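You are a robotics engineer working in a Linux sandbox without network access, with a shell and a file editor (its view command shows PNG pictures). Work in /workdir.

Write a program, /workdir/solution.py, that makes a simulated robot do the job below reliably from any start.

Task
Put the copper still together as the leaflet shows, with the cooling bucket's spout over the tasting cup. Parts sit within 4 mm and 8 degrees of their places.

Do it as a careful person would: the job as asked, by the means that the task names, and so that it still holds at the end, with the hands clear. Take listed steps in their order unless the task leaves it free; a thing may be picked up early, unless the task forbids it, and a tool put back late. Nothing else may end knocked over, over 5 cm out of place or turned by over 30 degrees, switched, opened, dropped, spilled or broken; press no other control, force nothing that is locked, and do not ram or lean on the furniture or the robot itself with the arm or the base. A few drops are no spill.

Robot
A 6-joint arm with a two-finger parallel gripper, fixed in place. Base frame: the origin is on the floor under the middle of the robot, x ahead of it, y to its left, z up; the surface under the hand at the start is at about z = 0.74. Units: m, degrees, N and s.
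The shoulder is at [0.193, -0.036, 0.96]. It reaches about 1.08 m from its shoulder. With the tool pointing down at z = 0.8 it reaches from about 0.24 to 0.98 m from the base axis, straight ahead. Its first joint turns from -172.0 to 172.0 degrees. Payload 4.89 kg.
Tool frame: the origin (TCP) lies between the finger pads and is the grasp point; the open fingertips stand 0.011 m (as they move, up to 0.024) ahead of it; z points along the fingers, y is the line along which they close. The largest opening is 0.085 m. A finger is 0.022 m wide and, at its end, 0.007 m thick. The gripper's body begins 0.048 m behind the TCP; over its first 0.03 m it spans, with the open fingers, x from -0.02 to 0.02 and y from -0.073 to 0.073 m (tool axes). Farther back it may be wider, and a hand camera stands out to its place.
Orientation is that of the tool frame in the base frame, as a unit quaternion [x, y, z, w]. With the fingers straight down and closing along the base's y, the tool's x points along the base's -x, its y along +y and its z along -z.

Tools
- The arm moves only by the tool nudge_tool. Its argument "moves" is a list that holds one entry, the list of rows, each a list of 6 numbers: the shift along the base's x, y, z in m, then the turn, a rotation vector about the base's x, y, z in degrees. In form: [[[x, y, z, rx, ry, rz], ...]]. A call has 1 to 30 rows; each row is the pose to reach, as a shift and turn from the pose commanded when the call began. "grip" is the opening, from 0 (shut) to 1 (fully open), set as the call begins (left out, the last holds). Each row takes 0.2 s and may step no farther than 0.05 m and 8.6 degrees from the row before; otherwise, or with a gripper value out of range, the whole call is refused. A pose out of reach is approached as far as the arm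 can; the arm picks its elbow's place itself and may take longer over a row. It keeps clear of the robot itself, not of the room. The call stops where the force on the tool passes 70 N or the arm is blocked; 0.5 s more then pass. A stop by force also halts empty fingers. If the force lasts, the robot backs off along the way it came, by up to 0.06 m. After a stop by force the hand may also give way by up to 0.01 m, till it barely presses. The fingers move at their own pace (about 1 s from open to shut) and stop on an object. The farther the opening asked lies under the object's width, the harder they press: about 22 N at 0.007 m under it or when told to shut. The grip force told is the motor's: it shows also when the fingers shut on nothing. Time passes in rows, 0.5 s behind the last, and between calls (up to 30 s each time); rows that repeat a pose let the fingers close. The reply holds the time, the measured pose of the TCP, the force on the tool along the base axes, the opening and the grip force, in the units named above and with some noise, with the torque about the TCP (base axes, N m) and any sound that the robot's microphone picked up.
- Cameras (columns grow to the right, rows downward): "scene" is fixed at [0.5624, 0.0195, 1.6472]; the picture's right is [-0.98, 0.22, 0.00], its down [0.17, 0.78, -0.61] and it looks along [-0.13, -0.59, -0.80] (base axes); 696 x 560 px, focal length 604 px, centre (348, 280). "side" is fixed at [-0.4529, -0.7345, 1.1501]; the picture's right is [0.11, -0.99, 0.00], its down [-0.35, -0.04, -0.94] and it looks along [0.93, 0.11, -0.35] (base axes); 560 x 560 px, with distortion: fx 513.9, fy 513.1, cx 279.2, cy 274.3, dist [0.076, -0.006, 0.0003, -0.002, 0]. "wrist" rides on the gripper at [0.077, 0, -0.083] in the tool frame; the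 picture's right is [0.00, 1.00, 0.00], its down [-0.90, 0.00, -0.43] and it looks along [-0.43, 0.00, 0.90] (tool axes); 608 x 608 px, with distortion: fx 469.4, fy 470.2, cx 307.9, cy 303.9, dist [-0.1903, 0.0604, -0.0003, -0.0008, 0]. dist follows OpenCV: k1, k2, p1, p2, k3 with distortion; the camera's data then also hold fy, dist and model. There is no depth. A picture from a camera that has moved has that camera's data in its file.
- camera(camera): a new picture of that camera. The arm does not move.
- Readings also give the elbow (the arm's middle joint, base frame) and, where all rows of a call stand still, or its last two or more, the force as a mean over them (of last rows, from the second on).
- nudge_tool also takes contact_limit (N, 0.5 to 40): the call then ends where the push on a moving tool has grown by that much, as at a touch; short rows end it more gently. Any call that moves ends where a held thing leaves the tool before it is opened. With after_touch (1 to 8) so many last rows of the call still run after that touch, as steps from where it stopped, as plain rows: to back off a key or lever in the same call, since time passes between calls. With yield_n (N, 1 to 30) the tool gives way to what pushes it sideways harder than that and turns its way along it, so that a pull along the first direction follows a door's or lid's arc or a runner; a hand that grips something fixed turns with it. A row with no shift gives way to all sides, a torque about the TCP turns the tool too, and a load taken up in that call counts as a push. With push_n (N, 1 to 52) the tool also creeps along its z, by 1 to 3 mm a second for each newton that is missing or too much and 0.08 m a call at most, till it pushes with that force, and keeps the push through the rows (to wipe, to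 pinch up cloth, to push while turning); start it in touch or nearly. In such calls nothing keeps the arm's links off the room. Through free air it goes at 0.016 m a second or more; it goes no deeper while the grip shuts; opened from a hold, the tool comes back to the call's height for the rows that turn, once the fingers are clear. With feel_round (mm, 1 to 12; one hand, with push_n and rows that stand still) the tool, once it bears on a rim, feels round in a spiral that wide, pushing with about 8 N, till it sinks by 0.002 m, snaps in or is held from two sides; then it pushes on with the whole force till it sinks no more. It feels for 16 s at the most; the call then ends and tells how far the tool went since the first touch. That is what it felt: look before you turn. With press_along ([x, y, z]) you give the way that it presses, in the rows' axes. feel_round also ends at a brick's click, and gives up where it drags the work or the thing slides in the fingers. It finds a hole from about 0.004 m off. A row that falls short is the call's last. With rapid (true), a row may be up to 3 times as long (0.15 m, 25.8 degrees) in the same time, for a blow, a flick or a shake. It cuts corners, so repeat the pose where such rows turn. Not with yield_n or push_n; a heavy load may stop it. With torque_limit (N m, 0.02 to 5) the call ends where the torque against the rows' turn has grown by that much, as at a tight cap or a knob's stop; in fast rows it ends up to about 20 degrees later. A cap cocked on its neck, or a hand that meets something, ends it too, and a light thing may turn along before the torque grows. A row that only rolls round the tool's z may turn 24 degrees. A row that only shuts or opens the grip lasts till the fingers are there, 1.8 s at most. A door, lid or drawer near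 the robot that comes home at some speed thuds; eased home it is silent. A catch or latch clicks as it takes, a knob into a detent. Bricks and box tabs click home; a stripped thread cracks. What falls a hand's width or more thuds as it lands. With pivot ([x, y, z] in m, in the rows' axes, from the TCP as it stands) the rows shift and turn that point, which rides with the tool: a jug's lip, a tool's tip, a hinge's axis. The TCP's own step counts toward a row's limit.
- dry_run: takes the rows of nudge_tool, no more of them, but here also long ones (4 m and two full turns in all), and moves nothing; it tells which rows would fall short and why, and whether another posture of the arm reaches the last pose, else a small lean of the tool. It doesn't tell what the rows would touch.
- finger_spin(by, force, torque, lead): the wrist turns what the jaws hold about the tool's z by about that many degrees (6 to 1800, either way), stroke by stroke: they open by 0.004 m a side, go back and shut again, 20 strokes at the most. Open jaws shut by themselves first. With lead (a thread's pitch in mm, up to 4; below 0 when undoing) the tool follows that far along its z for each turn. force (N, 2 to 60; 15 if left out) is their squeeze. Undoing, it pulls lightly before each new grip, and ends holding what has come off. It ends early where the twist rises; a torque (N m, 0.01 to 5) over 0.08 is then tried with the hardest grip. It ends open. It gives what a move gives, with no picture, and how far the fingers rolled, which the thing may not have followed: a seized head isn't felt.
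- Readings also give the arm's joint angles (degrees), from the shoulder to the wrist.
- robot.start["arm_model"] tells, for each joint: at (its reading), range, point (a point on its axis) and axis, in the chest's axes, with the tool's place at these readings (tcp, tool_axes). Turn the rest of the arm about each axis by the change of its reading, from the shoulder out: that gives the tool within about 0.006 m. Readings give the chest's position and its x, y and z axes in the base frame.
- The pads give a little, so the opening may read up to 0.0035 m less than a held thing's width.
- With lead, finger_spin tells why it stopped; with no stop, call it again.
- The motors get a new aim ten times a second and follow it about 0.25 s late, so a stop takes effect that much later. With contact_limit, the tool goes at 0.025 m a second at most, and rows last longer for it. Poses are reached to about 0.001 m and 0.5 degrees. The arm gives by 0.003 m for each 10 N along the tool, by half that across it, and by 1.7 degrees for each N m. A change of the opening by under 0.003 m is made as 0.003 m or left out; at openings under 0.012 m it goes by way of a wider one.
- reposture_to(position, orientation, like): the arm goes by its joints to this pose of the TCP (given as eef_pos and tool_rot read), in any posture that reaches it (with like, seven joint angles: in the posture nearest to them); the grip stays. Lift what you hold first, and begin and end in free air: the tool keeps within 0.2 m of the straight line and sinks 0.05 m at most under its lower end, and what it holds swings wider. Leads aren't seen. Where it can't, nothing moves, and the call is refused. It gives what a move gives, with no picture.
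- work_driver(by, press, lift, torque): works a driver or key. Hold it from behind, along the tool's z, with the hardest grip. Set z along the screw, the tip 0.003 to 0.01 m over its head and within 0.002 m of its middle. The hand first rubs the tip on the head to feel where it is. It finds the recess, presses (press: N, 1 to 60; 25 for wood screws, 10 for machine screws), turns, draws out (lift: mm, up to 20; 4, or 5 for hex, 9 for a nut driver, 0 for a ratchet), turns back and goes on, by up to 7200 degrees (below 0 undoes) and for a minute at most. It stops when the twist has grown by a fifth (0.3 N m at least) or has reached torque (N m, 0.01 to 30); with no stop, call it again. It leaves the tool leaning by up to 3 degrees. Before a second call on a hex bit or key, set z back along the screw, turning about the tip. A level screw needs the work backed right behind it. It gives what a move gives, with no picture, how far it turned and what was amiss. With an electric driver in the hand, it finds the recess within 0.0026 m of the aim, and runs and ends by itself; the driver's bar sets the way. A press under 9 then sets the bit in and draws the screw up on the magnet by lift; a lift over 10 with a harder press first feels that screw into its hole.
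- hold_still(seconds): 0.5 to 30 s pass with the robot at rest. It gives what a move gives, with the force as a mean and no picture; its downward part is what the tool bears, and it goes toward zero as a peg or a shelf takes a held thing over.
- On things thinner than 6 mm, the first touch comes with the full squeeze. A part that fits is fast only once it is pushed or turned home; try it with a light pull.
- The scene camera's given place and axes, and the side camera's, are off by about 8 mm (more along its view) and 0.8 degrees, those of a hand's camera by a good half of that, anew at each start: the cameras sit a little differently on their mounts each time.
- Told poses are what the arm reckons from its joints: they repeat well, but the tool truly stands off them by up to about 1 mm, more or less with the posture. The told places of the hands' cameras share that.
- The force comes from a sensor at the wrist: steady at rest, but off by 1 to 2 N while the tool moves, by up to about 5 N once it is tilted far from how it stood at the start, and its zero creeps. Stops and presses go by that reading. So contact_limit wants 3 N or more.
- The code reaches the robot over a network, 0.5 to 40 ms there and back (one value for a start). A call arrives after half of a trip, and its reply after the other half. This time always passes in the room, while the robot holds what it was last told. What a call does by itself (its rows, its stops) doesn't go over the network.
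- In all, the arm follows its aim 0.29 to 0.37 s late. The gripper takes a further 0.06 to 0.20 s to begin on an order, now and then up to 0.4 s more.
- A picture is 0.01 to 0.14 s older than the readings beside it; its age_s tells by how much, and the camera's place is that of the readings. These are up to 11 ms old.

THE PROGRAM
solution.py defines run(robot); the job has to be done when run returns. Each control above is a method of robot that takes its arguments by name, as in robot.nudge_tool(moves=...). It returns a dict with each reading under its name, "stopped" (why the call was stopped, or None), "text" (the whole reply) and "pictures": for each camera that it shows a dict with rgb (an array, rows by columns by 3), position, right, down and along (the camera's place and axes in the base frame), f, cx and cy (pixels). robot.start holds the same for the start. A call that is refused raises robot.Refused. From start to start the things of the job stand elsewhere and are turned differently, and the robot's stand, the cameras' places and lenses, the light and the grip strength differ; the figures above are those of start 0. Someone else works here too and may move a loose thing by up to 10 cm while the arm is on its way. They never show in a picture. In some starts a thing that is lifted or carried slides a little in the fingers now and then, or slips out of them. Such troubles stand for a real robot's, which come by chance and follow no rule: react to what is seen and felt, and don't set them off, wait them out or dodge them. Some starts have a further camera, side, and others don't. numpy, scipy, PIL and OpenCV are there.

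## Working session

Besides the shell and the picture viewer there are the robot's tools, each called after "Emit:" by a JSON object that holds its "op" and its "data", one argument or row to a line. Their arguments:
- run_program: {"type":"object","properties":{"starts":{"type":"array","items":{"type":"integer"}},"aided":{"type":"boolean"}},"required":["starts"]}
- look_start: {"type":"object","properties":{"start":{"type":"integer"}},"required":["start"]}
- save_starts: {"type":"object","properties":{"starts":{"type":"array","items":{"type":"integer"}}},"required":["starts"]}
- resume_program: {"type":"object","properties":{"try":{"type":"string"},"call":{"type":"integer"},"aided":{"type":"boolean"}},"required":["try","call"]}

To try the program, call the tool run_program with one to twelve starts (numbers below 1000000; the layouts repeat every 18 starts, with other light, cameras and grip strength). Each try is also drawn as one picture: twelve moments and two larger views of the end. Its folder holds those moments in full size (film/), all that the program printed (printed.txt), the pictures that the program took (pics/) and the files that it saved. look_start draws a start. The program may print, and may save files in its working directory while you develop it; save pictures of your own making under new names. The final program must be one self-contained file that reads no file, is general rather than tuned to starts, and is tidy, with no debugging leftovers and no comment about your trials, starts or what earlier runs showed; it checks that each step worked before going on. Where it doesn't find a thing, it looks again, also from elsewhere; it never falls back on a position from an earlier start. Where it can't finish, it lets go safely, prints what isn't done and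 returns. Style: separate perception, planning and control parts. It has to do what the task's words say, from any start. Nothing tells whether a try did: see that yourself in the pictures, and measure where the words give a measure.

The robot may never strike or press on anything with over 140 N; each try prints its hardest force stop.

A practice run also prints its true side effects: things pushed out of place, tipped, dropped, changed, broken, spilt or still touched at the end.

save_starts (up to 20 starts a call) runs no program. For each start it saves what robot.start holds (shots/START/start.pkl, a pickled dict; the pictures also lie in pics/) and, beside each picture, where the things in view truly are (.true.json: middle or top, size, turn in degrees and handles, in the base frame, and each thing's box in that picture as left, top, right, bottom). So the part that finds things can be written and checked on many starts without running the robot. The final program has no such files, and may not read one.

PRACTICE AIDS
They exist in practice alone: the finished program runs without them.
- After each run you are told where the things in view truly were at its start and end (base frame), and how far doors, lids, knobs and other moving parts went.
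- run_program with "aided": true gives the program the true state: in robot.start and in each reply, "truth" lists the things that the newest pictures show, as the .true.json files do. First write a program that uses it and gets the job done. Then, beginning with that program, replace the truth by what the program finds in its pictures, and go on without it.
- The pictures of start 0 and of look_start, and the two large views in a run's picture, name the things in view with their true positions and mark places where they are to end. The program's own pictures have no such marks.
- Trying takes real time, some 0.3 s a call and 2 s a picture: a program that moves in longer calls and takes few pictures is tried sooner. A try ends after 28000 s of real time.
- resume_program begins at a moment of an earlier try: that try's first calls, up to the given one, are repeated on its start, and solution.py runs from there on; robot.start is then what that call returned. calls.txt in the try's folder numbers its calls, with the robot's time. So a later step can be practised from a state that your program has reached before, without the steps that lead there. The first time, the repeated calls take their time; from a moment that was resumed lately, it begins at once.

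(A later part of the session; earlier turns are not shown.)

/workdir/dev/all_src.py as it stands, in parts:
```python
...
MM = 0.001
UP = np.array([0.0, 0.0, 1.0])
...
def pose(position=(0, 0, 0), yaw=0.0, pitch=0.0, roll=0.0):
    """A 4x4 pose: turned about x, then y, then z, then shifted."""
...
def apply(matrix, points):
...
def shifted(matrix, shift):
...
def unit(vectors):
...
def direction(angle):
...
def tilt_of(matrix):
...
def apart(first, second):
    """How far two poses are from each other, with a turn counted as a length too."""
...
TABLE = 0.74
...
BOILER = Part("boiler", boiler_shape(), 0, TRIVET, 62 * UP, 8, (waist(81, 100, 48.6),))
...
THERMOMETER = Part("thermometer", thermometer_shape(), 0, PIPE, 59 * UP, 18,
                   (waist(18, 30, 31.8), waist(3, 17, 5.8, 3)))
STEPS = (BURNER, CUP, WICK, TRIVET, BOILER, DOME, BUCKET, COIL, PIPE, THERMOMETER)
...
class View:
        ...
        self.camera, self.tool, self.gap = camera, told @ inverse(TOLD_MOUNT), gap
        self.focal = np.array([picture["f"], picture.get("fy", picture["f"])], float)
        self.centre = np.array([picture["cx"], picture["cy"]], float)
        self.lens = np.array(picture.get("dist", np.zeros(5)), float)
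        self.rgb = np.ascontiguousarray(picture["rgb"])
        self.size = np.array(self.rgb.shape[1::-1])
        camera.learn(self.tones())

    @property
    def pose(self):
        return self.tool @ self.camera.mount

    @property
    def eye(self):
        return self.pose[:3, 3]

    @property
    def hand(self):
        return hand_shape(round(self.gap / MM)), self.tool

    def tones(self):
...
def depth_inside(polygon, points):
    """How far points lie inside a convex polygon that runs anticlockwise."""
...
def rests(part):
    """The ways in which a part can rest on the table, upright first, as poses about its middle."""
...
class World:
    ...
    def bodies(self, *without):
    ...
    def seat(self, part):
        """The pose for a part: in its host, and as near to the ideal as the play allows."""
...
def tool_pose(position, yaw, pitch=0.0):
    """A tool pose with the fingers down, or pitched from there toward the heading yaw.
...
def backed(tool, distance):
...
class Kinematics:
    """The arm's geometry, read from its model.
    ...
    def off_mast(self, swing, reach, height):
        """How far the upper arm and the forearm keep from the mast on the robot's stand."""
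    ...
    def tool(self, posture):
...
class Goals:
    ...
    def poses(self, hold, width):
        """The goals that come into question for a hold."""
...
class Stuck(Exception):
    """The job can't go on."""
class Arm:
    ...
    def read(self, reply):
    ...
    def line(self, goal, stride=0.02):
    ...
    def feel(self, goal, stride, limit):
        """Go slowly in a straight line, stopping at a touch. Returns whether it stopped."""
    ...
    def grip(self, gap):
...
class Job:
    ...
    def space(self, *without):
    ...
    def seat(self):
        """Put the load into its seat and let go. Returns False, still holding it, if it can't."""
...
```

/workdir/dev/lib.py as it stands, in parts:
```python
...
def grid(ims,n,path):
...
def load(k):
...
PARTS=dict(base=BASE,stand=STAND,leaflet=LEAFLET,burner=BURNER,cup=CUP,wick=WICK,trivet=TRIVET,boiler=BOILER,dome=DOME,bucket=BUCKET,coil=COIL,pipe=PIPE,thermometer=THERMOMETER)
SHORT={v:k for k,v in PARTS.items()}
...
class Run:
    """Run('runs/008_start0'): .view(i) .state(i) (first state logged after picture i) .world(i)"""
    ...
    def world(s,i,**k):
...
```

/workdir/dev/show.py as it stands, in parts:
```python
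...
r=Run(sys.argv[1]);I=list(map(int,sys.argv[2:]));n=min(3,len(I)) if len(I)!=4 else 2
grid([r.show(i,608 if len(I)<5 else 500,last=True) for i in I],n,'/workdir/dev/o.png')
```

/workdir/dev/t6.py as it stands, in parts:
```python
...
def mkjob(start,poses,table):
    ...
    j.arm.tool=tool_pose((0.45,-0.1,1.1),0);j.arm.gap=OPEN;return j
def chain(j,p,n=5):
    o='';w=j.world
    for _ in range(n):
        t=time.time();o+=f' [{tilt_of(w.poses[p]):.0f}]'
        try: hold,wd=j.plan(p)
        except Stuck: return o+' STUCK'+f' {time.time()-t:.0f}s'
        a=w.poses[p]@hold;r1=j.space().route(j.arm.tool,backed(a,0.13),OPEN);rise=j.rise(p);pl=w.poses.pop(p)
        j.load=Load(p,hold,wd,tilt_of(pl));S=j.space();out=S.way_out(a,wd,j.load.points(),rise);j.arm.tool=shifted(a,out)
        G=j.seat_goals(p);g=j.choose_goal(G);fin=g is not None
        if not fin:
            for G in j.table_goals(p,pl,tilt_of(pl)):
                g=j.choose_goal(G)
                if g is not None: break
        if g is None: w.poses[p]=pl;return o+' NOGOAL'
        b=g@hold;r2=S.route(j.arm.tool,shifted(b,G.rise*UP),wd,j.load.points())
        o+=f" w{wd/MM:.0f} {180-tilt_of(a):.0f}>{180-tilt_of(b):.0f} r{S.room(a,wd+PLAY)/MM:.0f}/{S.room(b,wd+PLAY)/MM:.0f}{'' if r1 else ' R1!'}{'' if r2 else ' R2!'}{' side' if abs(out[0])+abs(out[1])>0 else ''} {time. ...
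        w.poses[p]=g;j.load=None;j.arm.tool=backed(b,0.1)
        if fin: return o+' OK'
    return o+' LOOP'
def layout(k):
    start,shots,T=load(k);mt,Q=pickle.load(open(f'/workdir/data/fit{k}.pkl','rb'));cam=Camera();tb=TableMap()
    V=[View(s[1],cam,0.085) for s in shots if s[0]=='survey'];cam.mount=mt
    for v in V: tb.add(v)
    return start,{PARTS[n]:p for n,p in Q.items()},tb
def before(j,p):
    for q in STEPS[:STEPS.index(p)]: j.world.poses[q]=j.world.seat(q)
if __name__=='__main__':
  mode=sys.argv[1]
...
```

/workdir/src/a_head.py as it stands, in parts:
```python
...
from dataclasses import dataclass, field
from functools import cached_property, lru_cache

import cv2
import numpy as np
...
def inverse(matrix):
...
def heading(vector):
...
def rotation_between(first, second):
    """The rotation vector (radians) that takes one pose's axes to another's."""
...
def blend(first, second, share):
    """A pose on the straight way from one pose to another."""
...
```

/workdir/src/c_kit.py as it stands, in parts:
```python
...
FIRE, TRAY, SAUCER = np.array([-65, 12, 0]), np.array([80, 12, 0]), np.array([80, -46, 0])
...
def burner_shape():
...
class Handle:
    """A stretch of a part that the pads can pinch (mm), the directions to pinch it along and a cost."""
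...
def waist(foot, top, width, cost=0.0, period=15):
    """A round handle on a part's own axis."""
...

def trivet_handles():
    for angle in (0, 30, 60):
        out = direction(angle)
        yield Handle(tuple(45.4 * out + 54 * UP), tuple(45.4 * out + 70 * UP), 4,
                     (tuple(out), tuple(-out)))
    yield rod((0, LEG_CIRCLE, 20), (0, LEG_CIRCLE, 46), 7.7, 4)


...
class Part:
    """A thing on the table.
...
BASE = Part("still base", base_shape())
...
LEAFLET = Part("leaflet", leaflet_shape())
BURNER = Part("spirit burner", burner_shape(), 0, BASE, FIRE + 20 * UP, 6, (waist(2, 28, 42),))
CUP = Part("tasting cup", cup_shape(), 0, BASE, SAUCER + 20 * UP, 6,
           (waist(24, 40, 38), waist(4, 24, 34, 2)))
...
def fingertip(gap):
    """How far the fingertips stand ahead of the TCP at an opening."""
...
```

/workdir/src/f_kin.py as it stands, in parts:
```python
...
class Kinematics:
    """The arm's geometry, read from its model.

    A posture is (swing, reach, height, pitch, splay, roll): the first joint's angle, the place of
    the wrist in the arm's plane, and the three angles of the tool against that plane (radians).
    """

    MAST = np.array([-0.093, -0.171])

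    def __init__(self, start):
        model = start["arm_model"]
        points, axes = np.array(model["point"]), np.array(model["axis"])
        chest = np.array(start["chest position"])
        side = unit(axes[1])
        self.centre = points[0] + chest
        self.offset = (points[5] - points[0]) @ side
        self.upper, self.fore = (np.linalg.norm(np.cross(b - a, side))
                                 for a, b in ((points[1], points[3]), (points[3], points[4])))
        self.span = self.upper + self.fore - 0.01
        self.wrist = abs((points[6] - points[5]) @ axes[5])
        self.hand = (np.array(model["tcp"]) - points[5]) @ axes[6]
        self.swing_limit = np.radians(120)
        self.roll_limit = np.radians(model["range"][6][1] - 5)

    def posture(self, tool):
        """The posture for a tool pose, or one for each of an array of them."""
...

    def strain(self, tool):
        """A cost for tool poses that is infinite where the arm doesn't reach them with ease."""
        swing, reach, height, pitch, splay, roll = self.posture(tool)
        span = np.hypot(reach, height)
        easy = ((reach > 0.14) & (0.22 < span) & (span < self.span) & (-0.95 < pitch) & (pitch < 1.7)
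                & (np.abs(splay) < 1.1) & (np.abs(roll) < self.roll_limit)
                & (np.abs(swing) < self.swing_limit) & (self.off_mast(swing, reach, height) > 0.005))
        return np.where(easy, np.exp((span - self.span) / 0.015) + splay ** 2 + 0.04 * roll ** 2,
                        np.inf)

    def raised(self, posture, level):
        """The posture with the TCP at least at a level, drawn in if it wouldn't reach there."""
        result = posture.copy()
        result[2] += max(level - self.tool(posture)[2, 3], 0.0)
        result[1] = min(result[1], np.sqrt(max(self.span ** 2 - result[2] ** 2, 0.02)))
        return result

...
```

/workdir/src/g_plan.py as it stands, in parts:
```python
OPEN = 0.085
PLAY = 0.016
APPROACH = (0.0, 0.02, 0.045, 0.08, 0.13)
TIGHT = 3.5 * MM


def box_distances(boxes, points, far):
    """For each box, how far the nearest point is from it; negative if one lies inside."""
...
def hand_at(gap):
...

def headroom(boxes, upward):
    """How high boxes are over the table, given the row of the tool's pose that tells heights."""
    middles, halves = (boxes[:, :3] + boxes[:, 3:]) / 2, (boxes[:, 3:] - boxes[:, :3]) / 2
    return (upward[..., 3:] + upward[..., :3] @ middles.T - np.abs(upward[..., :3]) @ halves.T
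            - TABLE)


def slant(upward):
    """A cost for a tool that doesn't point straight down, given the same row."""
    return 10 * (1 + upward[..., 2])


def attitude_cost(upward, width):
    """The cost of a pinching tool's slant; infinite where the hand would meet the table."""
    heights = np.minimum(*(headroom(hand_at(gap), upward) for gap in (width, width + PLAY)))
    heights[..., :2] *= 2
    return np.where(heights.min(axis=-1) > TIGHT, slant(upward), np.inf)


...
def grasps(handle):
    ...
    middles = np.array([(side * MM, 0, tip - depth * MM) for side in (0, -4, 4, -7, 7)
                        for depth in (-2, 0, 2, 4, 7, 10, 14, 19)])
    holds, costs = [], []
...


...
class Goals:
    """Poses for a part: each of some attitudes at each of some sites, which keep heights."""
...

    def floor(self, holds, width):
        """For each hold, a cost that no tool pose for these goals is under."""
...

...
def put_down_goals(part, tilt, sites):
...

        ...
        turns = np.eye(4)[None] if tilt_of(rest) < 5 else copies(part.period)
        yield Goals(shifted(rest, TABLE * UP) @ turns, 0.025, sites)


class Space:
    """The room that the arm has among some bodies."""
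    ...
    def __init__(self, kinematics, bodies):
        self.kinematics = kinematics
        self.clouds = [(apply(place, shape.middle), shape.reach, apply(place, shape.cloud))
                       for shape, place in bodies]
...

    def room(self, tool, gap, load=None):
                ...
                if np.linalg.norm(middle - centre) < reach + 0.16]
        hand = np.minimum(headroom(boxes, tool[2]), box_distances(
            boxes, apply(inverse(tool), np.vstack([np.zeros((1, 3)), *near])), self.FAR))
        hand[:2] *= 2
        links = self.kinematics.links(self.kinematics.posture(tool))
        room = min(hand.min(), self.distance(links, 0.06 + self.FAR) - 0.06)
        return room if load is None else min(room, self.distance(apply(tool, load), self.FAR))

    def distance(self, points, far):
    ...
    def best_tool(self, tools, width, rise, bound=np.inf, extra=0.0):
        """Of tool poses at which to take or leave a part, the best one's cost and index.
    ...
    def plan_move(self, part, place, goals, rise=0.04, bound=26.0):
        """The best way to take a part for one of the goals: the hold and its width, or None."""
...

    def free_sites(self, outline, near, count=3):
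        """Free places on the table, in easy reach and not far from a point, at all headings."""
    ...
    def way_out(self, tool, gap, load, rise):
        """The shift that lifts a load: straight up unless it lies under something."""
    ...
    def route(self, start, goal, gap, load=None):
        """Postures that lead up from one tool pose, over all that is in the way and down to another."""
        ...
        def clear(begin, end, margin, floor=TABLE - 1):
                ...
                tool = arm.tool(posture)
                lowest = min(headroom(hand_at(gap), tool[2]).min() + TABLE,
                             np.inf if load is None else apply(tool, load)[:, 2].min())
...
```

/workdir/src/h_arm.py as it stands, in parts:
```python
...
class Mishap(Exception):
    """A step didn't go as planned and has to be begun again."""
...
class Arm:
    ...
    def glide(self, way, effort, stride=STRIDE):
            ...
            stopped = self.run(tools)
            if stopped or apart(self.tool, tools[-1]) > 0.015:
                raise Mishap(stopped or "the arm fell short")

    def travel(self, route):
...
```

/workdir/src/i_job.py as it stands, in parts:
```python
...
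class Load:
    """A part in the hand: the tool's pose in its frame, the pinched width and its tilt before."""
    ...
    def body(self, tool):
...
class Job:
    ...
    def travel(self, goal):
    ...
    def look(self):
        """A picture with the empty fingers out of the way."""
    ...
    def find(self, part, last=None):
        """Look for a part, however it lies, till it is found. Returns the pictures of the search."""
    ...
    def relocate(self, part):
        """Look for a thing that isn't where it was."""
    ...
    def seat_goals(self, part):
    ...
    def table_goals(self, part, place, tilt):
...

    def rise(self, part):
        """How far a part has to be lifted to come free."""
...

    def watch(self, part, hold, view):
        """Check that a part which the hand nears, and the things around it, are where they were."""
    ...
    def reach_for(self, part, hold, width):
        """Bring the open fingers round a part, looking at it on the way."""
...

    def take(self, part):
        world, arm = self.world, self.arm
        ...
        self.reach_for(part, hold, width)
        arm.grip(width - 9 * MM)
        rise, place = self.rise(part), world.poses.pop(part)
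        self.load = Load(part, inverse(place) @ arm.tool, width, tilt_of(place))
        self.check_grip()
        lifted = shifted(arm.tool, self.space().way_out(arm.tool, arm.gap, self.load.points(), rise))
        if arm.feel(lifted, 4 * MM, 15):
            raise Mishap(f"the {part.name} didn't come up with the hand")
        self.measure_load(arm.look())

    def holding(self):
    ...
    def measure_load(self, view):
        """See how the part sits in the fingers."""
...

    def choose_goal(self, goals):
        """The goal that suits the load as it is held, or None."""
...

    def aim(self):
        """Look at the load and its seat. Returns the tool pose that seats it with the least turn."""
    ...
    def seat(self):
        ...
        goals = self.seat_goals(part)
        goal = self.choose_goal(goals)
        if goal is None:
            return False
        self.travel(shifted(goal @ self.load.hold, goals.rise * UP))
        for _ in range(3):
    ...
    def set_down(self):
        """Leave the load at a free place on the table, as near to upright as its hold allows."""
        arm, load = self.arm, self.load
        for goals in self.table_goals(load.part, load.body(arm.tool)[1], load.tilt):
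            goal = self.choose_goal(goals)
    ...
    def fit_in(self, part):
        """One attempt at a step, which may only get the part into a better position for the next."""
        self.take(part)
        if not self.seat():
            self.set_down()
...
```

```bash
cd /workdir && python3 - <<'EOF'
exec(open('/workdir/dev/lib.py').read())
import collections
o=pickle.load(open(sorted(glob.glob('runs/016*'))[-1]+'/probe.pkl','rb'))
K=Kinematics(Run('013_start7').start)
print(collections.Counter(w[:50] for _,_,w,_ in o))
for ps,i,w,t in o:
    if i is not None:
        p=ps[i];print(i,np.round(np.degrees(p[[0,3,4,5]])).astype(int),np.round(p[1:3],2),'mast',round(K.off_mast(*p[:3])*1000),'tcp',np.round(K.tool(p)[:3,3],2),w[:28],'last' if ' 30 (' in t else '')
EOF
```

```text
Counter({'every row is in reach': 680, "the arm would meet the robot's body": 19, 'joint 4 at its end (1 is at the shoulder)': 1})
27 [ -34    4  -56 -134] [ 0.45 -0.01] mast 263 tcp [ 0.49 -0.37  0.82] the arm would meet the robot last
29 [-33  62 -52  49] [ 0.22 -0.12] mast 243 tcp [ 0.36 -0.27  0.86] the arm would meet the robot last
27 [-64  77 -55 -61] [ 0.27 -0.11] mast 180 tcp [ 0.19 -0.41  0.92] the arm would meet the robot last
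29 [-102   15   55 -118] [ 0.23 -0.1 ] mast 18 tcp [ 0.31 -0.42  0.75] the arm would meet the robot last
28 [  56    3   25 -147] [0.25 0.28] mast 13 tcp [0.07 0.43 1.03] the arm would meet the robot last
27 [  17   24  -58 -119] [0.39 0.12] mast 221 tcp [0.6  0.09 1.01] the arm would meet the robot last
29 [ -5  56 -61  50] [ 0.32 -0.13] mast 246 tcp [ 0.53 -0.12  0.85] the arm would meet the robot last
27 [-25 -44 -21 124] [0.19 0.2 ] mast 120 tcp [ 0.17 -0.    0.93] the arm would meet the robot last
29 [59 60 -9 52] [ 0.19 -0.12] mast 143 tcp [0.21 0.44 0.81] the arm would meet the robot last
27 [-36 -36 -11 -97] [0.17 0.17] mast 128 tcp [0.2  0.   0.88] the arm would meet the robot last
25 [ -85  -47  -11 -133] [0.2  0.23] mast 67 tcp [ 0.15 -0.09  0.96] the arm would meet the robot last
28 [-94 -29  -5 -45] [0.17 0.52] mast 40 tcp [ 0.16 -0.15  1.22] the arm would meet the robot last
29 [ 35  94 -19  84] [ 0.26 -0.07] mast 190 tcp [0.42 0.32 1.  ] joint 4 at its end (1 is at  last
26 [ -83  -44  -42 -117] [0.26 0.03] mast 73 tcp [ 0.06 -0.21  0.8 ] the arm would meet the robot last
28 [  44   93  -47 -157] [ 0.34 -0.11] mast 173 tcp [0.45 0.32 0.95] the arm would meet the robot last
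28 [ 62   5 -56  66] [0.42 0.16] mast 136 tcp [0.37 0.44 0.99] the arm would meet the robot last
28 [  20   90  -58 -119] [ 0.41 -0.09] mast 216 tcp [0.59 0.11 0.97] the arm would meet the robot last
26 [ -52  -39    4 -116] [0.19 0.23] mast 126 tcp [0.25 0.   0.94] the arm would meet the robot last
29 [  47   63  -60 -125] [ 0.25 -0.06] mast 168 tcp [0.39 0.24 0.93] the arm would meet the robot last
29 [-73  84 -60  -8] [ 0.42 -0.15] mast 205 tcp [ 0.15 -0.55  0.9 ] the arm would meet the robot last
```

```bash
cd /workdir && python3 - <<'EOF'
s=open('/workdir/src/f_kin.py').read()
old=s[s.index('    def strain(self, tool):'):s.index('    def raised(')]
new='''    def strain(self, tool):
        """A cost for tool poses that is infinite where the arm doesn't reach them with ease."""
        swing, reach, height, pitch, splay, roll = posture = self.posture(tool)
        span = np.hypot(reach, height)
        easy = ((reach > 0.14) & (0.26 < span) & (span < self.span) & (np.abs(swing) < 2.1)
                & (-0.95 < pitch) & (pitch < 1.62) & (-0.85 < splay) & (splay < 1.15)
                & (np.abs(roll) < self.roll_limit) & (self.off_mast(swing, reach, height) > 0.01)
                & (np.linalg.norm(tool[..., :2, 3] - self.centre[:2], axis=-1) > 0.24))
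        for barred in self.barred:
            easy &= np.abs((posture.T - barred) * (2, 8, 8, 1, 1, 0.5)).T.max(axis=0) > 0.2
        return np.where(easy, np.exp((span - self.span) / 0.015) + splay ** 2 + 0.04 * roll ** 2,
                        np.inf)

'''
s=s.replace(old,new)
s=s.replace("        self.swing_limit = np.radians(120)\n","")
s=s.replace('''[6][1] - 5)
''','''[6][1] - 5)
        self.barred = []
''')
s=s.replace('''the three angles of the tool against that plane (radians).
''','''the three angles of the tool against that plane (radians).
    Postures at which the arm has failed to arrive are barred from then on.
''')
open('/workdir/src/f_kin.py','w').write(s)
s=open('/workdir/src/h_arm.py').read()
s=s.replace('''            if stopped or apart(self.tool, tools[-1]) > 0.015:
                raise Mishap(stopped or "the arm fell short")
''','''            if stopped:
                raise Mishap(stopped)
            if apart(self.tool, tools[-1]) > 0.015:
                self.kinematics.barred.append(self.kinematics.posture(way(1.0)))
                raise Mishap("the arm fell short")
''')
open('/workdir/src/h_arm.py','w').write(s)
EOF
cat > dev/t7.py <<'EOF'
# statistical fallen-part planner test: t7.py SEED N [parts]
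exec(open('/workdir/dev/t6.py').read().split("if __name__")[0])
def fallen(j,p,rng,tb):
    w=j.world;S=j.space(p);a=w.poses[p][:2,3];b=w.seat(p)[:2,3];R=rests(p)[1:]
    if p is BOILER: R=R[:1]
    wts=np.array([0.25 if tilt_of(r)>170 and p is not THERMOMETER else 1 for r in R]);rest=R[rng.choice(len(R),p=wts/wts.sum())]
    flat=cKDTree(S.tree.data[S.tree.data[:,2]<TABLE+0.03][:,:2]);pts=p.shape.cloud[::4]
    def ok(pl): return S.tree.query(apply(pl,pts))[0].min()>1*MM and depth_inside(tb.outline,pl[:3,3])>0.02 and flat.query(apply(pl,p.shape.middle)[:2])[0]>0.008
    while True:
        pl=pose((*(a+(b-a)*rng.uniform()**2+rng.normal(0,0.04,2)),TABLE),rng.uniform(0,360))@rest
        if ok(pl): break
    ax=pl[:3,2];d=unit(np.cross(ax,UP))*rng.choice([-1,1]) if abs(ax[2])<0.9 else direction(rng.uniform(0,360));touch=''
    for _ in range(int(rng.uniform(0,0.15)/0.002)):
        if not ok(shifted(pl,0.002*d)): touch='T';break
        pl=shifted(pl,0.002*d)
    return pl,touch
def case(seed,p):
    rng=np.random.default_rng([seed,STEPS.index(p)]);k=18+int(rng.integers(18))
    if k not in LAY: LAY[k]=layout(k)
    start,Q,tb=LAY[k];j=mkjob(start,Q,tb);before(j,p);pl,touch=fallen(j,p,rng,tb);j.world.poses[p]=pl
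    return j,k,touch
LAY={}
if __name__=='__main__':
  for seed in range(int(sys.argv[1]),int(sys.argv[1])+int(sys.argv[2])):
    for p in [PARTS[n] for n in sys.argv[3:]] or STEPS:
        j,k,touch=case(seed,p)
        print(seed,k,SHORT[p],touch,f'R{np.linalg.norm(j.world.poses[p][:2,3]-(0.06,0)):.2f}',chain(j,p),flush=True)
EOF
(timeout 560 python3 dev/t7.py 0 10 > dev/t7a.txt 2>&1 &); timeout 560 python3 dev/t7.py 10 10 > dev/t7b.txt 2>&1; cat dev/t7a.txt dev/t7b.txt | grep -c OK;  cat dev/t7a.txt dev/t7b.txt | grep  "STUCK\|LOOP\|NOGOAL\|!\|Error" | cut -c1-200
```

```text
138
0 27 cup  R0.55  [85] w38 19>6 r5/19 3s [85] w38 6>6 r19/19 5s [85] w38 6>6 r19/19 5s [85] w38 6>6 r19/19 5s [85] w38 6>6 r19/19 4s LOOP
0 26 boiler  R1.03  [121] STUCK 1s
0 23 pipe  R0.68  [90] w11 1>1 r11/11 5s [90] w11 1>1 r11/11 1s [90] w11 1>1 r11/11 1s [90] w11 1>1 r11/11 1s [90] w11 1>1 r11/11 1s LOOP
1 26 burner T R0.89  [90] STUCK 1s
1 18 pipe T R0.68  [90] w11 1>1 r11/11 2s [90] w11 1>1 r11/11 2s [90] w11 1>1 r11/11 2s [90] w11 1>1 r11/11 2s [90] w11 1>1 r11/11 2s LOOP
2 27 wick T R0.71  [62] STUCK 2s
2 33 boiler T R0.71  [121] STUCK 2s
2 27 pipe  R0.54  [90] w11 1>1 r8/11 2s [90] w11 1>1 r11/11 2s [90] w11 1>1 r11/11 1s [90] w11 1>1 r11/11 1s [90] w11 1>1 r11/11 1s LOOP
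3 18 boiler  R0.80  [121] STUCK 1s
3 20 pipe T R0.76  [90] w11 1>1 r9/11 2s [90] w11 1>1 r11/11 2s [90] w11 1>1 r11/11 1s [90] w11 1>1 r11/11 2s [90] w11 1>1 r11/11 2s LOOP
4 31 burner T R0.66  [90] STUCK 4s
4 20 pipe T R0.78  [90] w11 1>1 r11/11 1s [90] w11 1>1 r11/11 1s [90] w11 1>1 r11/11 1s [90] w11 1>1 r11/11 1s [90] w11 1>1 r11/11 1s LOOP
5 32 wick  R0.67  [135] STUCK 2s
5 26 pipe T R0.76  [90] w11 1>1 r8/8 1s [90] w11 1>1 r11/11 2s [90] w11 1>1 r11/11 2s [90] w11 1>1 r11/11 2s [90] w11 1>1 r11/11 2s LOOP
6 27 wick  R0.63  [90] STUCK 1s
6 20 pipe T R0.78  [90] w11 11>11 r4/8 1s [90] w11 1>1 r11/11 2s [90] w11 1>1 r11/11 2s [90] w11 1>1 r11/11 2s [90] w11 1>1 r11/11 1s LOOP
10 34 wick T R0.80  [62] STUCK 2s
10 23 boiler T R0.72  [121] STUCK 3s
10 35 pipe  R0.83  [90] w11 1>1 r8/11 4s [90] w11 1>1 r11/11 2s [90] w11 1>1 r11/11 2s [90] w11 1>1 r11/11 2s [90] w11 1>1 r11/11 2s LOOP
11 20 wick  R0.72  [135] STUCK 2s
11 19 pipe T R0.79  [90] STUCK 2s
12 29 burner T R0.56  [90] STUCK 3s
12 34 cup T R0.95  [85] STUCK 3s
12 30 wick  R0.71  [90] STUCK 1s
12 26 pipe T R0.87  [90] w11 1>1 r8/11 2s [90] w11 1>1 r11/11 1s [90] w11 1>1 r11/11 1s [90] w11 1>1 r11/11 1s [90] w11 1>1 r11/11 1s LOOP
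13 18 wick T R0.77  [62] STUCK 2s
13 35 pipe T R0.62  [90] w11 9>9 r5/5 1s [90] w11 1>1 r11/11 2s [90] w11 1>1 r11/11 2s [90] w11 1>1 r11/11 2s [90] w11 1>1 r11/11 2s LOOP
14 20 burner  R0.93  [90] w42 11>11 r16/16 1s [90] w42 6>6 r18/18 2s [90] w42 6>6 r18/18 2s [90] w42 6>6 r18/18 2s [90] w42 6>6 r18/18 2s LOOP
15 28 boiler T R0.84  [121] STUCK 1s
15 23 pipe T R0.58  [90] w11 11>11 r6/6 R2! 1s [90] w11 1>1 r11/11 1s [90] w11 1>1 r11/11 1s [90] w11 1>1 r11/11 1s [90] w11 1>1 r11/11 1s LOOP
16 21 wick T R0.71  [62] STUCK 3s
16 30 boiler  R0.85  [121] w49 29>22 r13/24 1s [121] w49 22>22 r24/24 1s [121] w49 22>22 r24/24 1s [121] w49 22>22 r24/24 1s [121] w49 22>22 r24/24 1s LOOP
16 21 pipe T R0.67  [90] w11 1>1 r5/5 2s [90] w11 1>1 r11/11 2s [90] w11 1>1 r11/11 3s [90] w11 1>1 r11/11 2s [90] w11 1>1 r11/11 2s LOOP
17 33 boiler  R0.73  [121] STUCK 1s
17 28 pipe T R0.70  [90] w11 1>1 r11/11 2s [90] w11 1>1 r11/11 2s [90] w11 1>1 r11/11 2s [90] w11 1>1 r11/11 1s [90] w11 1>1 r11/11 1s LOOP
18 22 wick T R0.72  [135] STUCK 2s
18 35 pipe T R0.84  [90] w11 1>1 r11/11 2s [90] w11 1>1 r11/11 1s [90] w11 1>1 r11/11 1s [90] w11 1>1 r11/11 1s [90] w11 1>1 r11/11 1s LOOP
19 27 pipe  R0.64  [90] w11 1>1 r11/11 3s [90] w11 1>1 r11/11 3s [90] w11 1>1 r11/11 3s [90] w11 1>1 r11/11 3s [90] w11 1>1 r11/11 3s LOOP
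```

```bash
cd /workdir && cat > dev/t8.py <<'EOF'
exec(open('/workdir/dev/t7.py').read().split("if __name__")[0])
ims=[]
for a in sys.argv[1:]:
    seed,n=a.split(':');p=PARTS[n];j,k,touch=case(int(seed),p);pl=j.world.poses[p];c=apply(pl,p.shape.middle)
    im=np.full((400,400,3),255,np.uint8)
    P=[(apply(q,sh.cloud),sh is p.shape) for sh,q in j.world.bodies()]
    allp=np.vstack([np.c_[x,np.full(len(x),o)] for x,o in P]);allp=allp[np.argsort(allp[:,2])]
    for x,y,z,o in allp:
        u,v=int(200+(x-c[0])*1300),int(200-(y-c[1])*1300)
        if 0<=u<400 and 0<=v<400:
            h=int(np.clip((z-TABLE)/0.12,0,1)*255);cv2.circle(im,(u,v),1,(0,0,255) if o else (h,200-h*200//255,0),-1)
    d=unit(np.array([0.06,0])-c[:2]);cv2.arrowedLine(im,(40,40),(int(40+30*d[0]),int(40-30*d[1])),(0,0,0),2);cv2.putText(im,f'{a} t{tilt_of(pl):.0f}',(100,15),0,0.5,(0,0,0))
    ims.append(im)
grid(ims,4,'/workdir/dev/o.png')
EOF
python3 dev/t8.py 2:wick 5:wick 6:wick 10:wick 11:wick 12:wick 13:wick 16:wick 18:wick 1:burner 4:burner 12:burner
```

```text
Traceback (most recent call last):
  File "/workdir/dev/t8.py", line 1, in <module>
    exec(open('/workdir/dev/t7.py').read().split("if __name__")[0])
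    ~~~~^^^^^^^^^^^^^^^^^^^^^^^^^^^^^^^^^^^^^^^^^^^^^^^^^^^^^^^^^^^
  File "<string>", line 2
    exec(open('/workdir/dev/t6.py').read().split("
                                                 ^
SyntaxError: unterminated string literal (detected at line 2)
```

View /workdir/dev/o.png

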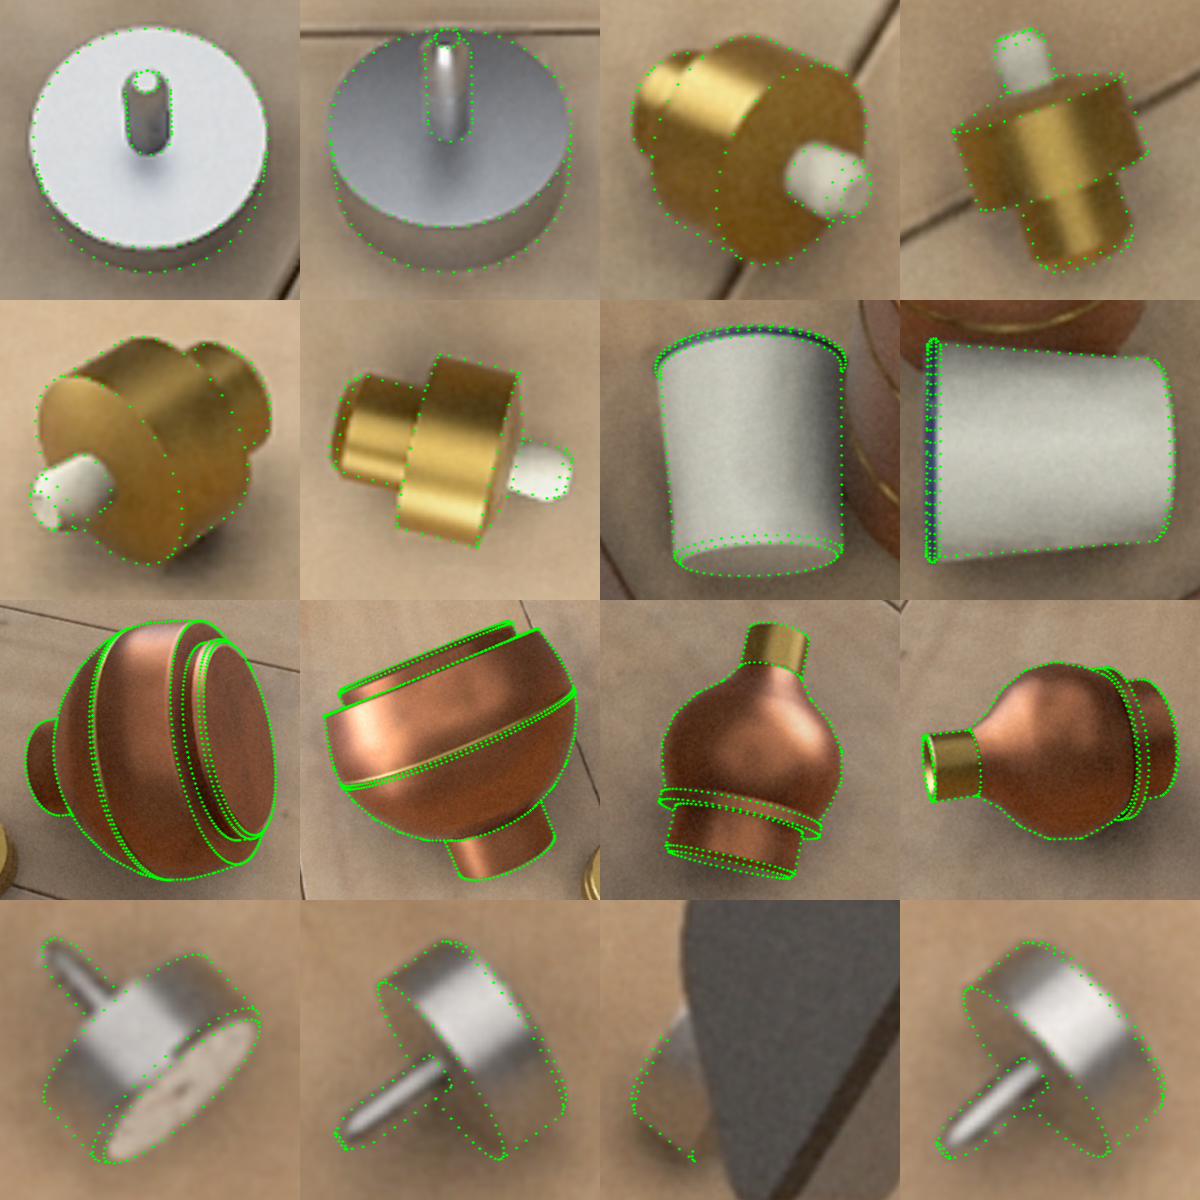

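```bash
cd /workdir && sed -i "1s/.*/exec(open('\/workdir\/dev\/t7.py').read().rsplit('if __name__',1)[0])/" dev/t8.py && python3 dev/t8.py 2:wick 5:wick 6:wick 10:wick 11:wick 12:wick 13:wick 16:wick 18:wick 1:burner 4:burner 12:burner
```

```text
(no output)
```

View /workdir/dev/o.png

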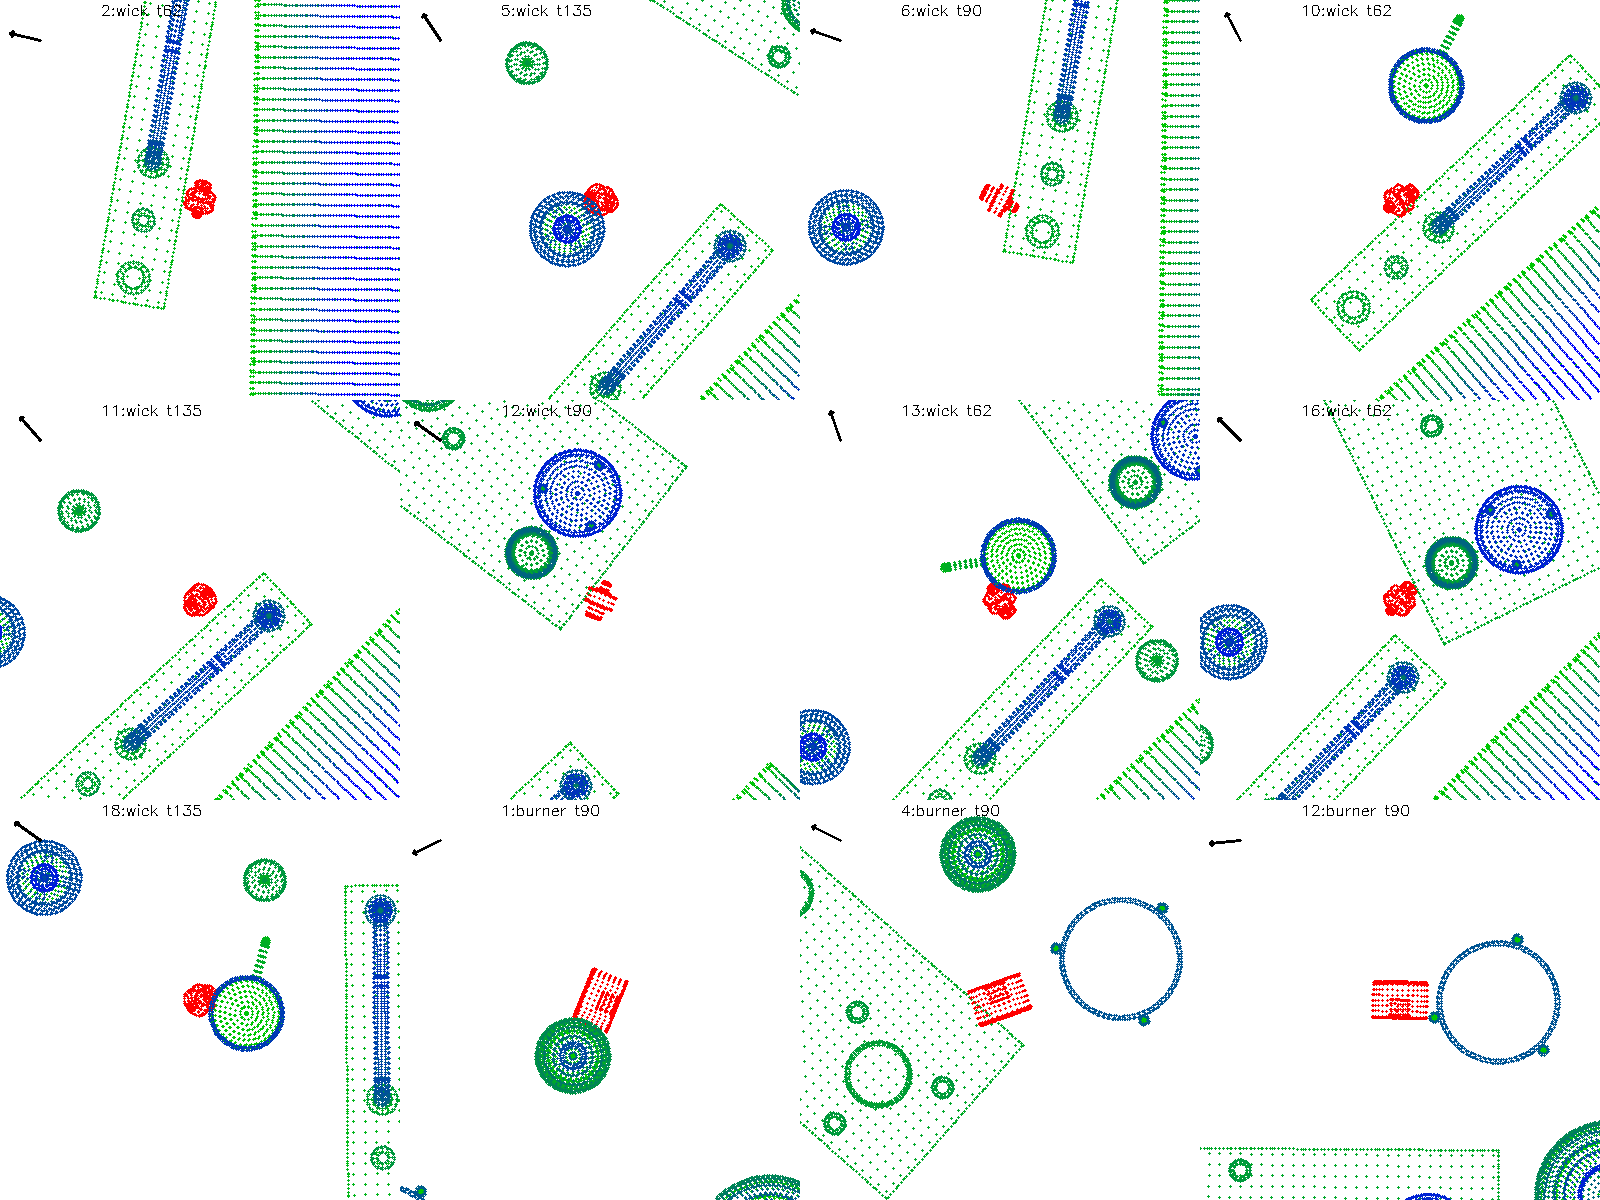

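```bash
cd /workdir
python3 - <<'EOF'
s=open('/workdir/src/g_plan.py').read()
s=s.replace("PLAY = 0.016","PLAY = 0.012")
old=s[s.index('def headroom(boxes, upward):'):s.index('def slant(upward):')]
new='''def headroom(boxes, upward):
    """How high the hand's boxes are over the table, given the row of its pose that tells heights.

    The pads, for which a touch of the table is harmless, count as higher than they are.
    """
    middles, halves = (boxes[:, :3] + boxes[:, 3:]) / 2, (boxes[:, 3:] - boxes[:, :3]) / 2
    heights = upward[..., 3:] + upward[..., :3] @ middles.T - np.abs(upward[..., :3]) @ halves.T
    heights[..., :2] += 2.8 * MM
    return heights.min(axis=-1) - TABLE


'''
s=s.replace(old,new)
s=s.replace('''    heights = np.minimum(*(headroom(hand_at(gap), upward) for gap in (width, width + PLAY)))
    heights[..., :2] *= 2
    return np.where(heights.min(axis=-1) > TIGHT, slant(upward), np.inf)
''','''    height = np.minimum(*(headroom(hand_at(gap), upward) for gap in (width, width + PLAY)))
    return np.where(height > TIGHT, slant(upward), np.inf)
''')
s=s.replace('''        hand = np.minimum(headroom(boxes, tool[2]), box_distances(
            boxes, apply(inverse(tool), np.vstack([np.zeros((1, 3)), *near])), self.FAR))
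        hand[:2] *= 2
        links = self.kinematics.links(self.kinematics.posture(tool))
        room = min(hand.min(), self.distance(links, 0.06 + self.FAR) - 0.06)
''','''        hand = box_distances(boxes, apply(inverse(tool), np.vstack([np.zeros((1, 3)), *near])),
                             self.FAR)
        hand[:2] *= 2
        links = self.kinematics.links(self.kinematics.posture(tool))
        room = min(hand.min(), headroom(boxes, tool[2]), self.distance(links, 0.06 + self.FAR) - 0.06)
''')
s=s.replace("headroom(hand_at(gap), tool[2]).min() + TABLE","headroom(hand_at(gap), tool[2]) + TABLE")
s=s.replace("for depth in (-2, 0, 2, 4, 7, 10, 14, 19)])","for depth in (-2, 0, 1, 2, 3, 4, 7, 10, 14, 19)])")
s=s.replace('''    def floor(self, holds, width):''','''    @property
    def tilt(self):
        return tilt_of(self.attitudes[0])

    def floor(self, holds, width):''')
s=s.replace('''    def free_sites(self, outline, near, count=3):''','''    def plan_push(self, part, place, outline, length=0.06):
        """Two tool poses between which the fingertips shove a part to where it has more room."""
        points, boxes, options = apply(place, part.shape.cloud[::3]), hand_at(PLAY), []
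        middle, least = points.mean(axis=0), min(self.tree.query(points)[0].min(), 2 * MM) - MM
        level = points[:, 2].min() + min(0.15 * np.ptp(points[:, 2]), 0.015) - TABLE + 2.8 * MM
        for angle in range(0, 360, 15):
            way, end = direction(angle), middle + length * direction(angle)
            rooms = [self.tree.query(points + step * way)[0].min()
                     for step in np.linspace(0.005, length, 8)]
            if min(rooms) < least or depth_inside(outline, end) < min(
                    depth_inside(outline, middle) + 0.01, 0.1):
                continue
            gain = 200 * min(rooms[-1], 0.04) - 20 * max(
                np.linalg.norm((end - self.kinematics.centre)[:2]) - 0.7, 0)
            for yaw, pitch in product(range(0, 360, 30), (0, 20, 40)):
                tool = tool_pose((0, 0, 0), yaw, pitch)
                tool[:3, 3] = (*(middle - tool[:3, 2] * fingertip(PLAY))[:2],
                               level - headroom(boxes, tool[2]))
                options.append((slant(tool[2]) - gain, tool, way))
        with_part = Space(self.kinematics, [*self.bodies, (part.shape, place)])
        for _, tool, way in sorted(options, key=lambda option: option[0]):
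            while box_distances(boxes, apply(inverse(tool), points), 5 * MM).min() < 4 * MM:
                tool = shifted(tool, -3 * MM * way)
            track = np.array([shifted(tool, step * way) for step in np.linspace(0, length, 7)])
            if (np.isfinite(self.kinematics.strain(track)).all()
                    and all(self.room(stage, PLAY) > TIGHT for stage in track)
                    and with_part.best_tool(track[:1], 0.0, 0.0)[1] is not None):
                return track[0], track[-1]
        return None

    def free_sites(self, outline, near, count=3):''')
s=s.replace('''        self.kinematics = kinematics
        self.clouds''','''        self.kinematics, self.bodies = kinematics, bodies
        self.clouds''')
open('/workdir/src/g_plan.py','w').write(s)
s=open('/workdir/src/a_head.py').read()
s=s.replace("from functools import cached_property, lru_cache\n","from functools import cached_property, lru_cache\nfrom itertools import product\n")
open('/workdir/src/a_head.py','w').write(s)
s=open('/workdir/src/c_kit.py').read()
s=s.replace('''def trivet_handles():''','''def ends(length, radius):
    """A handle that takes a part by its two ends."""
    return Handle((-radius, 0, length / 2), (radius, 0, length / 2), length, ((0, 0, 1), (0, 0, -1)), 5)


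def trivet_handles():''')
s=s.replace("(waist(2, 28, 42),))","(waist(2, 28, 42), ends(28, 16)))").replace('''BURNER = Part("spirit burner", burner_shape(), 0, BASE, FIRE + 20 * UP, 6, ''','''BURNER = Part("spirit burner", burner_shape(), 0, BASE, FIRE + 20 * UP, 6,
              ''')
open('/workdir/src/c_kit.py','w').write(s)

s=open('/workdir/src/i_job.py').read()
old=s[s.index('    def rise(self, part):'):s.index('    def watch(self')]
new='''    def plan(self, part, place, onward=False):
        """How to take a part for its seat or else to set it down better: the hold and its width.

        To go onward, it must at least end nearer to upright. None if there is no way.
        """
        space, tilt = self.space(part), tilt_of(place)
        for goals in (self.seat_goals(part), *self.table_goals(part, place, tilt)):
            if onward and goals.tilt > max(tilt - 10, 5):
                break
            if plan := space.plan_move(part, place, goals, rise_from(part, place)):
                return plan
        return None

    def push(self, part):
        """Shove a part that the fingers can't get round to where it has more room."""
        world, arm = self.world, self.arm
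        track = self.space(part).plan_push(part, world.poses[part], world.table.outline)
        if track is None:
            raise Stuck(f"there is no way to take the {part.name}")
        self.travel(backed(track[0], APPROACH[-1]))
        self.watch(part, inverse(world.poses[part]) @ track[0], self.look())
        arm.grip(PLAY)
        arm.line(backed(track[0], APPROACH[2]))
        if not arm.feel(track[0], 3 * MM, 4):
            arm.feel(track[1], 3 * MM, 8)
        world.poses[part] = shifted(world.poses[part], (arm.tool - track[0])[:3, 3] * (1, 1, 0))
        arm.line(backed(blend(arm.tool, track[0], 0.1), APPROACH[2]))
        self.relocate(part)

'''
s=s.replace(old,new)
old=s[s.index('    def take(self, part):'):s.index('        arm.grip(width - 9 * MM)')]
new='''    def take(self, part, hold, width):
        world, arm = self.world, self.arm
        self.reach_for(part, hold, width)
'''
s=s.replace(old,new)
s=s.replace('''        rise, place = self.rise(part), world.poses.pop(part)
''','''        place = world.poses.pop(part)
''')
s=s.replace('''        lifted = shifted(arm.tool, self.space().way_out(arm.tool, arm.gap, self.load.points(), rise))
        if arm.feel(lifted, 4 * MM, 15):''','''        lift = self.space().way_out(arm.tool, arm.gap, self.load.points(), rise_from(part, place))
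        if arm.feel(shifted(arm.tool, lift), 4 * MM, 15):''')
old=s[s.index('    def choose_goal(self, goals):'):s.index('    def aim(self):')]
new='''    def suited(self, goals):
        """The goals that suit the load as it is held, the best first, each at another heading."""
        load, space = self.load, self.space()
        poses = goals.poses(load.hold, load.width)
        tools = poses @ load.hold
        costs = 0.1 * np.array([np.linalg.norm(rotation_between(self.arm.tool, t)) for t in tools])
        while (index := space.best_tool(tools, load.width, goals.rise, extra=costs)[1]) is not None:
            yield poses[index]
            costs[np.sum(poses[:, :3, :3] * poses[index, :3, :3], axis=(1, 2)) > 2.6] = np.inf

    def choose_rest(self):
        """A free place on the table for the load, at best one from which it can be taken onward."""
        load = self.load
        for goals in self.table_goals(load.part, load.body(self.arm.tool)[1], load.tilt):
            if options := list(islice(self.suited(goals), 8)):
                return next((goal for goal in options if self.plan(load.part, goal, onward=True)),
                            options[0])
        raise Stuck(f"there is no way to set the {load.part.name} down")

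'''
s=s.replace(old,new)
s=s.replace('''        goal = self.choose_goal(goals)
        if goal is None:
            return False
''','''        goal = next(self.suited(goals), None)
        if goal is None:
            return False
''')
old=s[s.index('        arm, load = self.arm, self.load\n        for goals in self.table_goals(load.part, load.body(arm.tool)[1], load.tilt):'):s.index('        self.measure_load(arm.look())\n        arm.line(shifted(goal @ load.hold, 8')]
new='''        arm, load, goal = self.arm, self.load, self.choose_rest()
        self.travel(shifted(goal @ load.hold, HOVER * UP))
'''
s=s.replace(old,new)
old=s[s.index('        self.take(part)\n'):s.index('        if not self.seat():')]
new='''        if part not in self.world.poses:
            self.find(part)
        if part not in self.world.poses:
            raise Stuck(f"the {part.name} is not to be seen")
        plan = self.plan(part, self.world.poses[part])
        if plan is None:
            self.push(part)
            return
        self.take(part, *plan)
'''
s=s.replace(old,new)
open('/workdir/src/i_job.py','w').write(s)
s=open('/workdir/src/g_plan.py').read()
s=s.replace("yield Goals(shifted(rest, TABLE * UP) @ turns, 0.025, sites)\n",'''yield Goals(shifted(rest, TABLE * UP) @ turns, HOVER, sites)


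def rise_from(part, place):
    """How far a part has to be lifted to come free."""
    lowest = apply(place, part.shape.cloud)[:, 2].min()
    return 0.04 if lowest < TABLE + 0.015 else max(0.04, part.depth * MM + 0.02)
''')
s=s.replace("TIGHT = 3.5 * MM\n","TIGHT = 3.5 * MM\nHOVER = 0.025\n")
open('/workdir/src/g_plan.py','w').write(s)
s=open('/workdir/src/a_head.py').read()
s=s.replace("from itertools import product\n","from itertools import islice, product\n")
open('/workdir/src/a_head.py','w').write(s)
s=open('/workdir/dev/t6.py').read()
old=s[s.index('def chain('):s.index('def layout(')]
new='''def chain(j,p,n=6):
    o='';w=j.world
    for _ in range(n):
        t=time.time();o+=f' [{tilt_of(w.poses[p]):.0f}]'
        plan=j.plan(p,w.poses[p])
        if plan is None:
            tr=j.space(p).plan_push(p,w.poses[p],w.table.outline)
            if tr is None: return o+' STUCK'+f' {time.time()-t:.0f}s'
            o+=f' push {180-tilt_of(tr[0]):.0f} {time.time()-t:.0f}s';w.poses[p]=shifted(w.poses[p],0.7*(tr[1]-tr[0])[:3,3]);continue
        hold,wd=plan
        a=w.poses[p]@hold;r1=j.space().route(j.arm.tool,backed(a,0.13),OPEN);rise=rise_from(p,w.poses[p]);pl=w.poses.pop(p)
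        j.load=Load(p,hold,wd,tilt_of(pl));S=j.space();out=S.way_out(a,wd,j.load.points(),rise);j.arm.tool=shifted(a,out)
        G=j.seat_goals(p);g=next(j.suited(G),None);fin=g is not None;rise=G.rise
        if not fin:
            try: g=j.choose_rest();rise=HOVER
            except Stuck: w.poses[p]=pl;return o+' NOGOAL'
        b=g@hold;r2=S.route(j.arm.tool,shifted(b,rise*UP),wd,j.load.points())
        o+=f" w{wd/MM:.0f} {180-tilt_of(a):.0f}>{180-tilt_of(b):.0f} r{S.room(a,wd+PLAY)/MM:.0f}/{S.room(b,wd+PLAY)/MM:.0f}{'' if r1 else ' R1!'}{'' if r2 else ' R2!'}{' side' if abs(out[0])+abs(out[1])>0 else ''} {time.time()-t:.0f}s"
        w.poses[p]=g;j.load=None;j.arm.tool=backed(b,0.1)
        if fin: return o+' OK'
    return o+' LOOP'
'''
open('/workdir/dev/t6.py','w').write(s.replace(old,new))
EOF
(timeout 500 python3 dev/t7.py 0 10 pipe > dev/t7a.txt 2>&1 &); timeout 500 python3 dev/t7.py 0 20 wick burner > dev/t7b.txt 2>&1; cat dev/t7a.txt; cat dev/t7b.txt | grep  "STUCK\|LOOP\|NOGOAL\|!\|Error\|push" | cut -c1-200
```

```text
0 23 pipe  R0.68  [90] w11 1>1 r7/7 6s [90] w11 40>50 r4/16 1s OK
1 18 pipe T R0.68  [90] w11 1>1 r7/7 4s [90] w11 50>40 r4/17 1s OK
2 27 pipe  R0.54  [90] w11 1>1 r8/8 4s [90] w11 50>40 r4/17 1s OK
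3 20 pipe T R0.76  [90] w11 1>1 r7/7 5s [90] w11 1>1 r7/7 5s [90] w11 1>1 r7/7 5s [90] w11 1>1 r7/7 5s [90] w11 1>1 r7/7 5s [90] w11 1>1 r7/7 5s LOOP
4 20 pipe T R0.78  [90] w11 1>1 r7/7 5s [90] w11 1>1 r8/8 5s [90] w11 1>1 r8/8 5s [90] w11 1>1 r8/8 5s [90] w11 1>1 r8/8 5s [90] w11 1>1 r8/8 5s LOOP
5 26 pipe T R0.76  [90] w11 19>19 r4/4 3s [90] w11 40>50 r4/16 1s OK
6 20 pipe T R0.78  [90] w11 11>11 r4/4 5s [90] w11 1>1 r7/7 5s [90] w11 1>1 r7/7 5s [90] w11 1>1 r7/7 5s [90] w11 1>1 r7/7 5s [90] w11 1>1 r7/7 5s LOOP
7 34 pipe T R0.86  [90] w11 21>21 r4/4 4s [90] w11 50>40 r4/17 1s OK
8 20 pipe  R0.57  [90] w11 15>75 r4/30 1s OK
9 23 pipe T R0.60  [90] w11 11>11 r4/5 6s [90] w11 50>40 r4/17 1s OK
2 27 wick T R0.71  [62] STUCK 6s
5 32 wick  R0.67  [135] STUCK 6s
8 18 wick T R0.75  [135] STUCK 7s
11 20 wick  R0.72  [135] push 20 5s [135] w22 19>30 r5/9 3s [90] w22 11>19 r8/8 3s [62] w22 22>40 r7/5 2s OK
12 30 wick  R0.71  [90] STUCK 5s
13 18 wick T R0.77  [62] STUCK 8s
16 21 wick T R0.71  [62] STUCK 8s
18 22 wick T R0.72  [135] STUCK 8s
```

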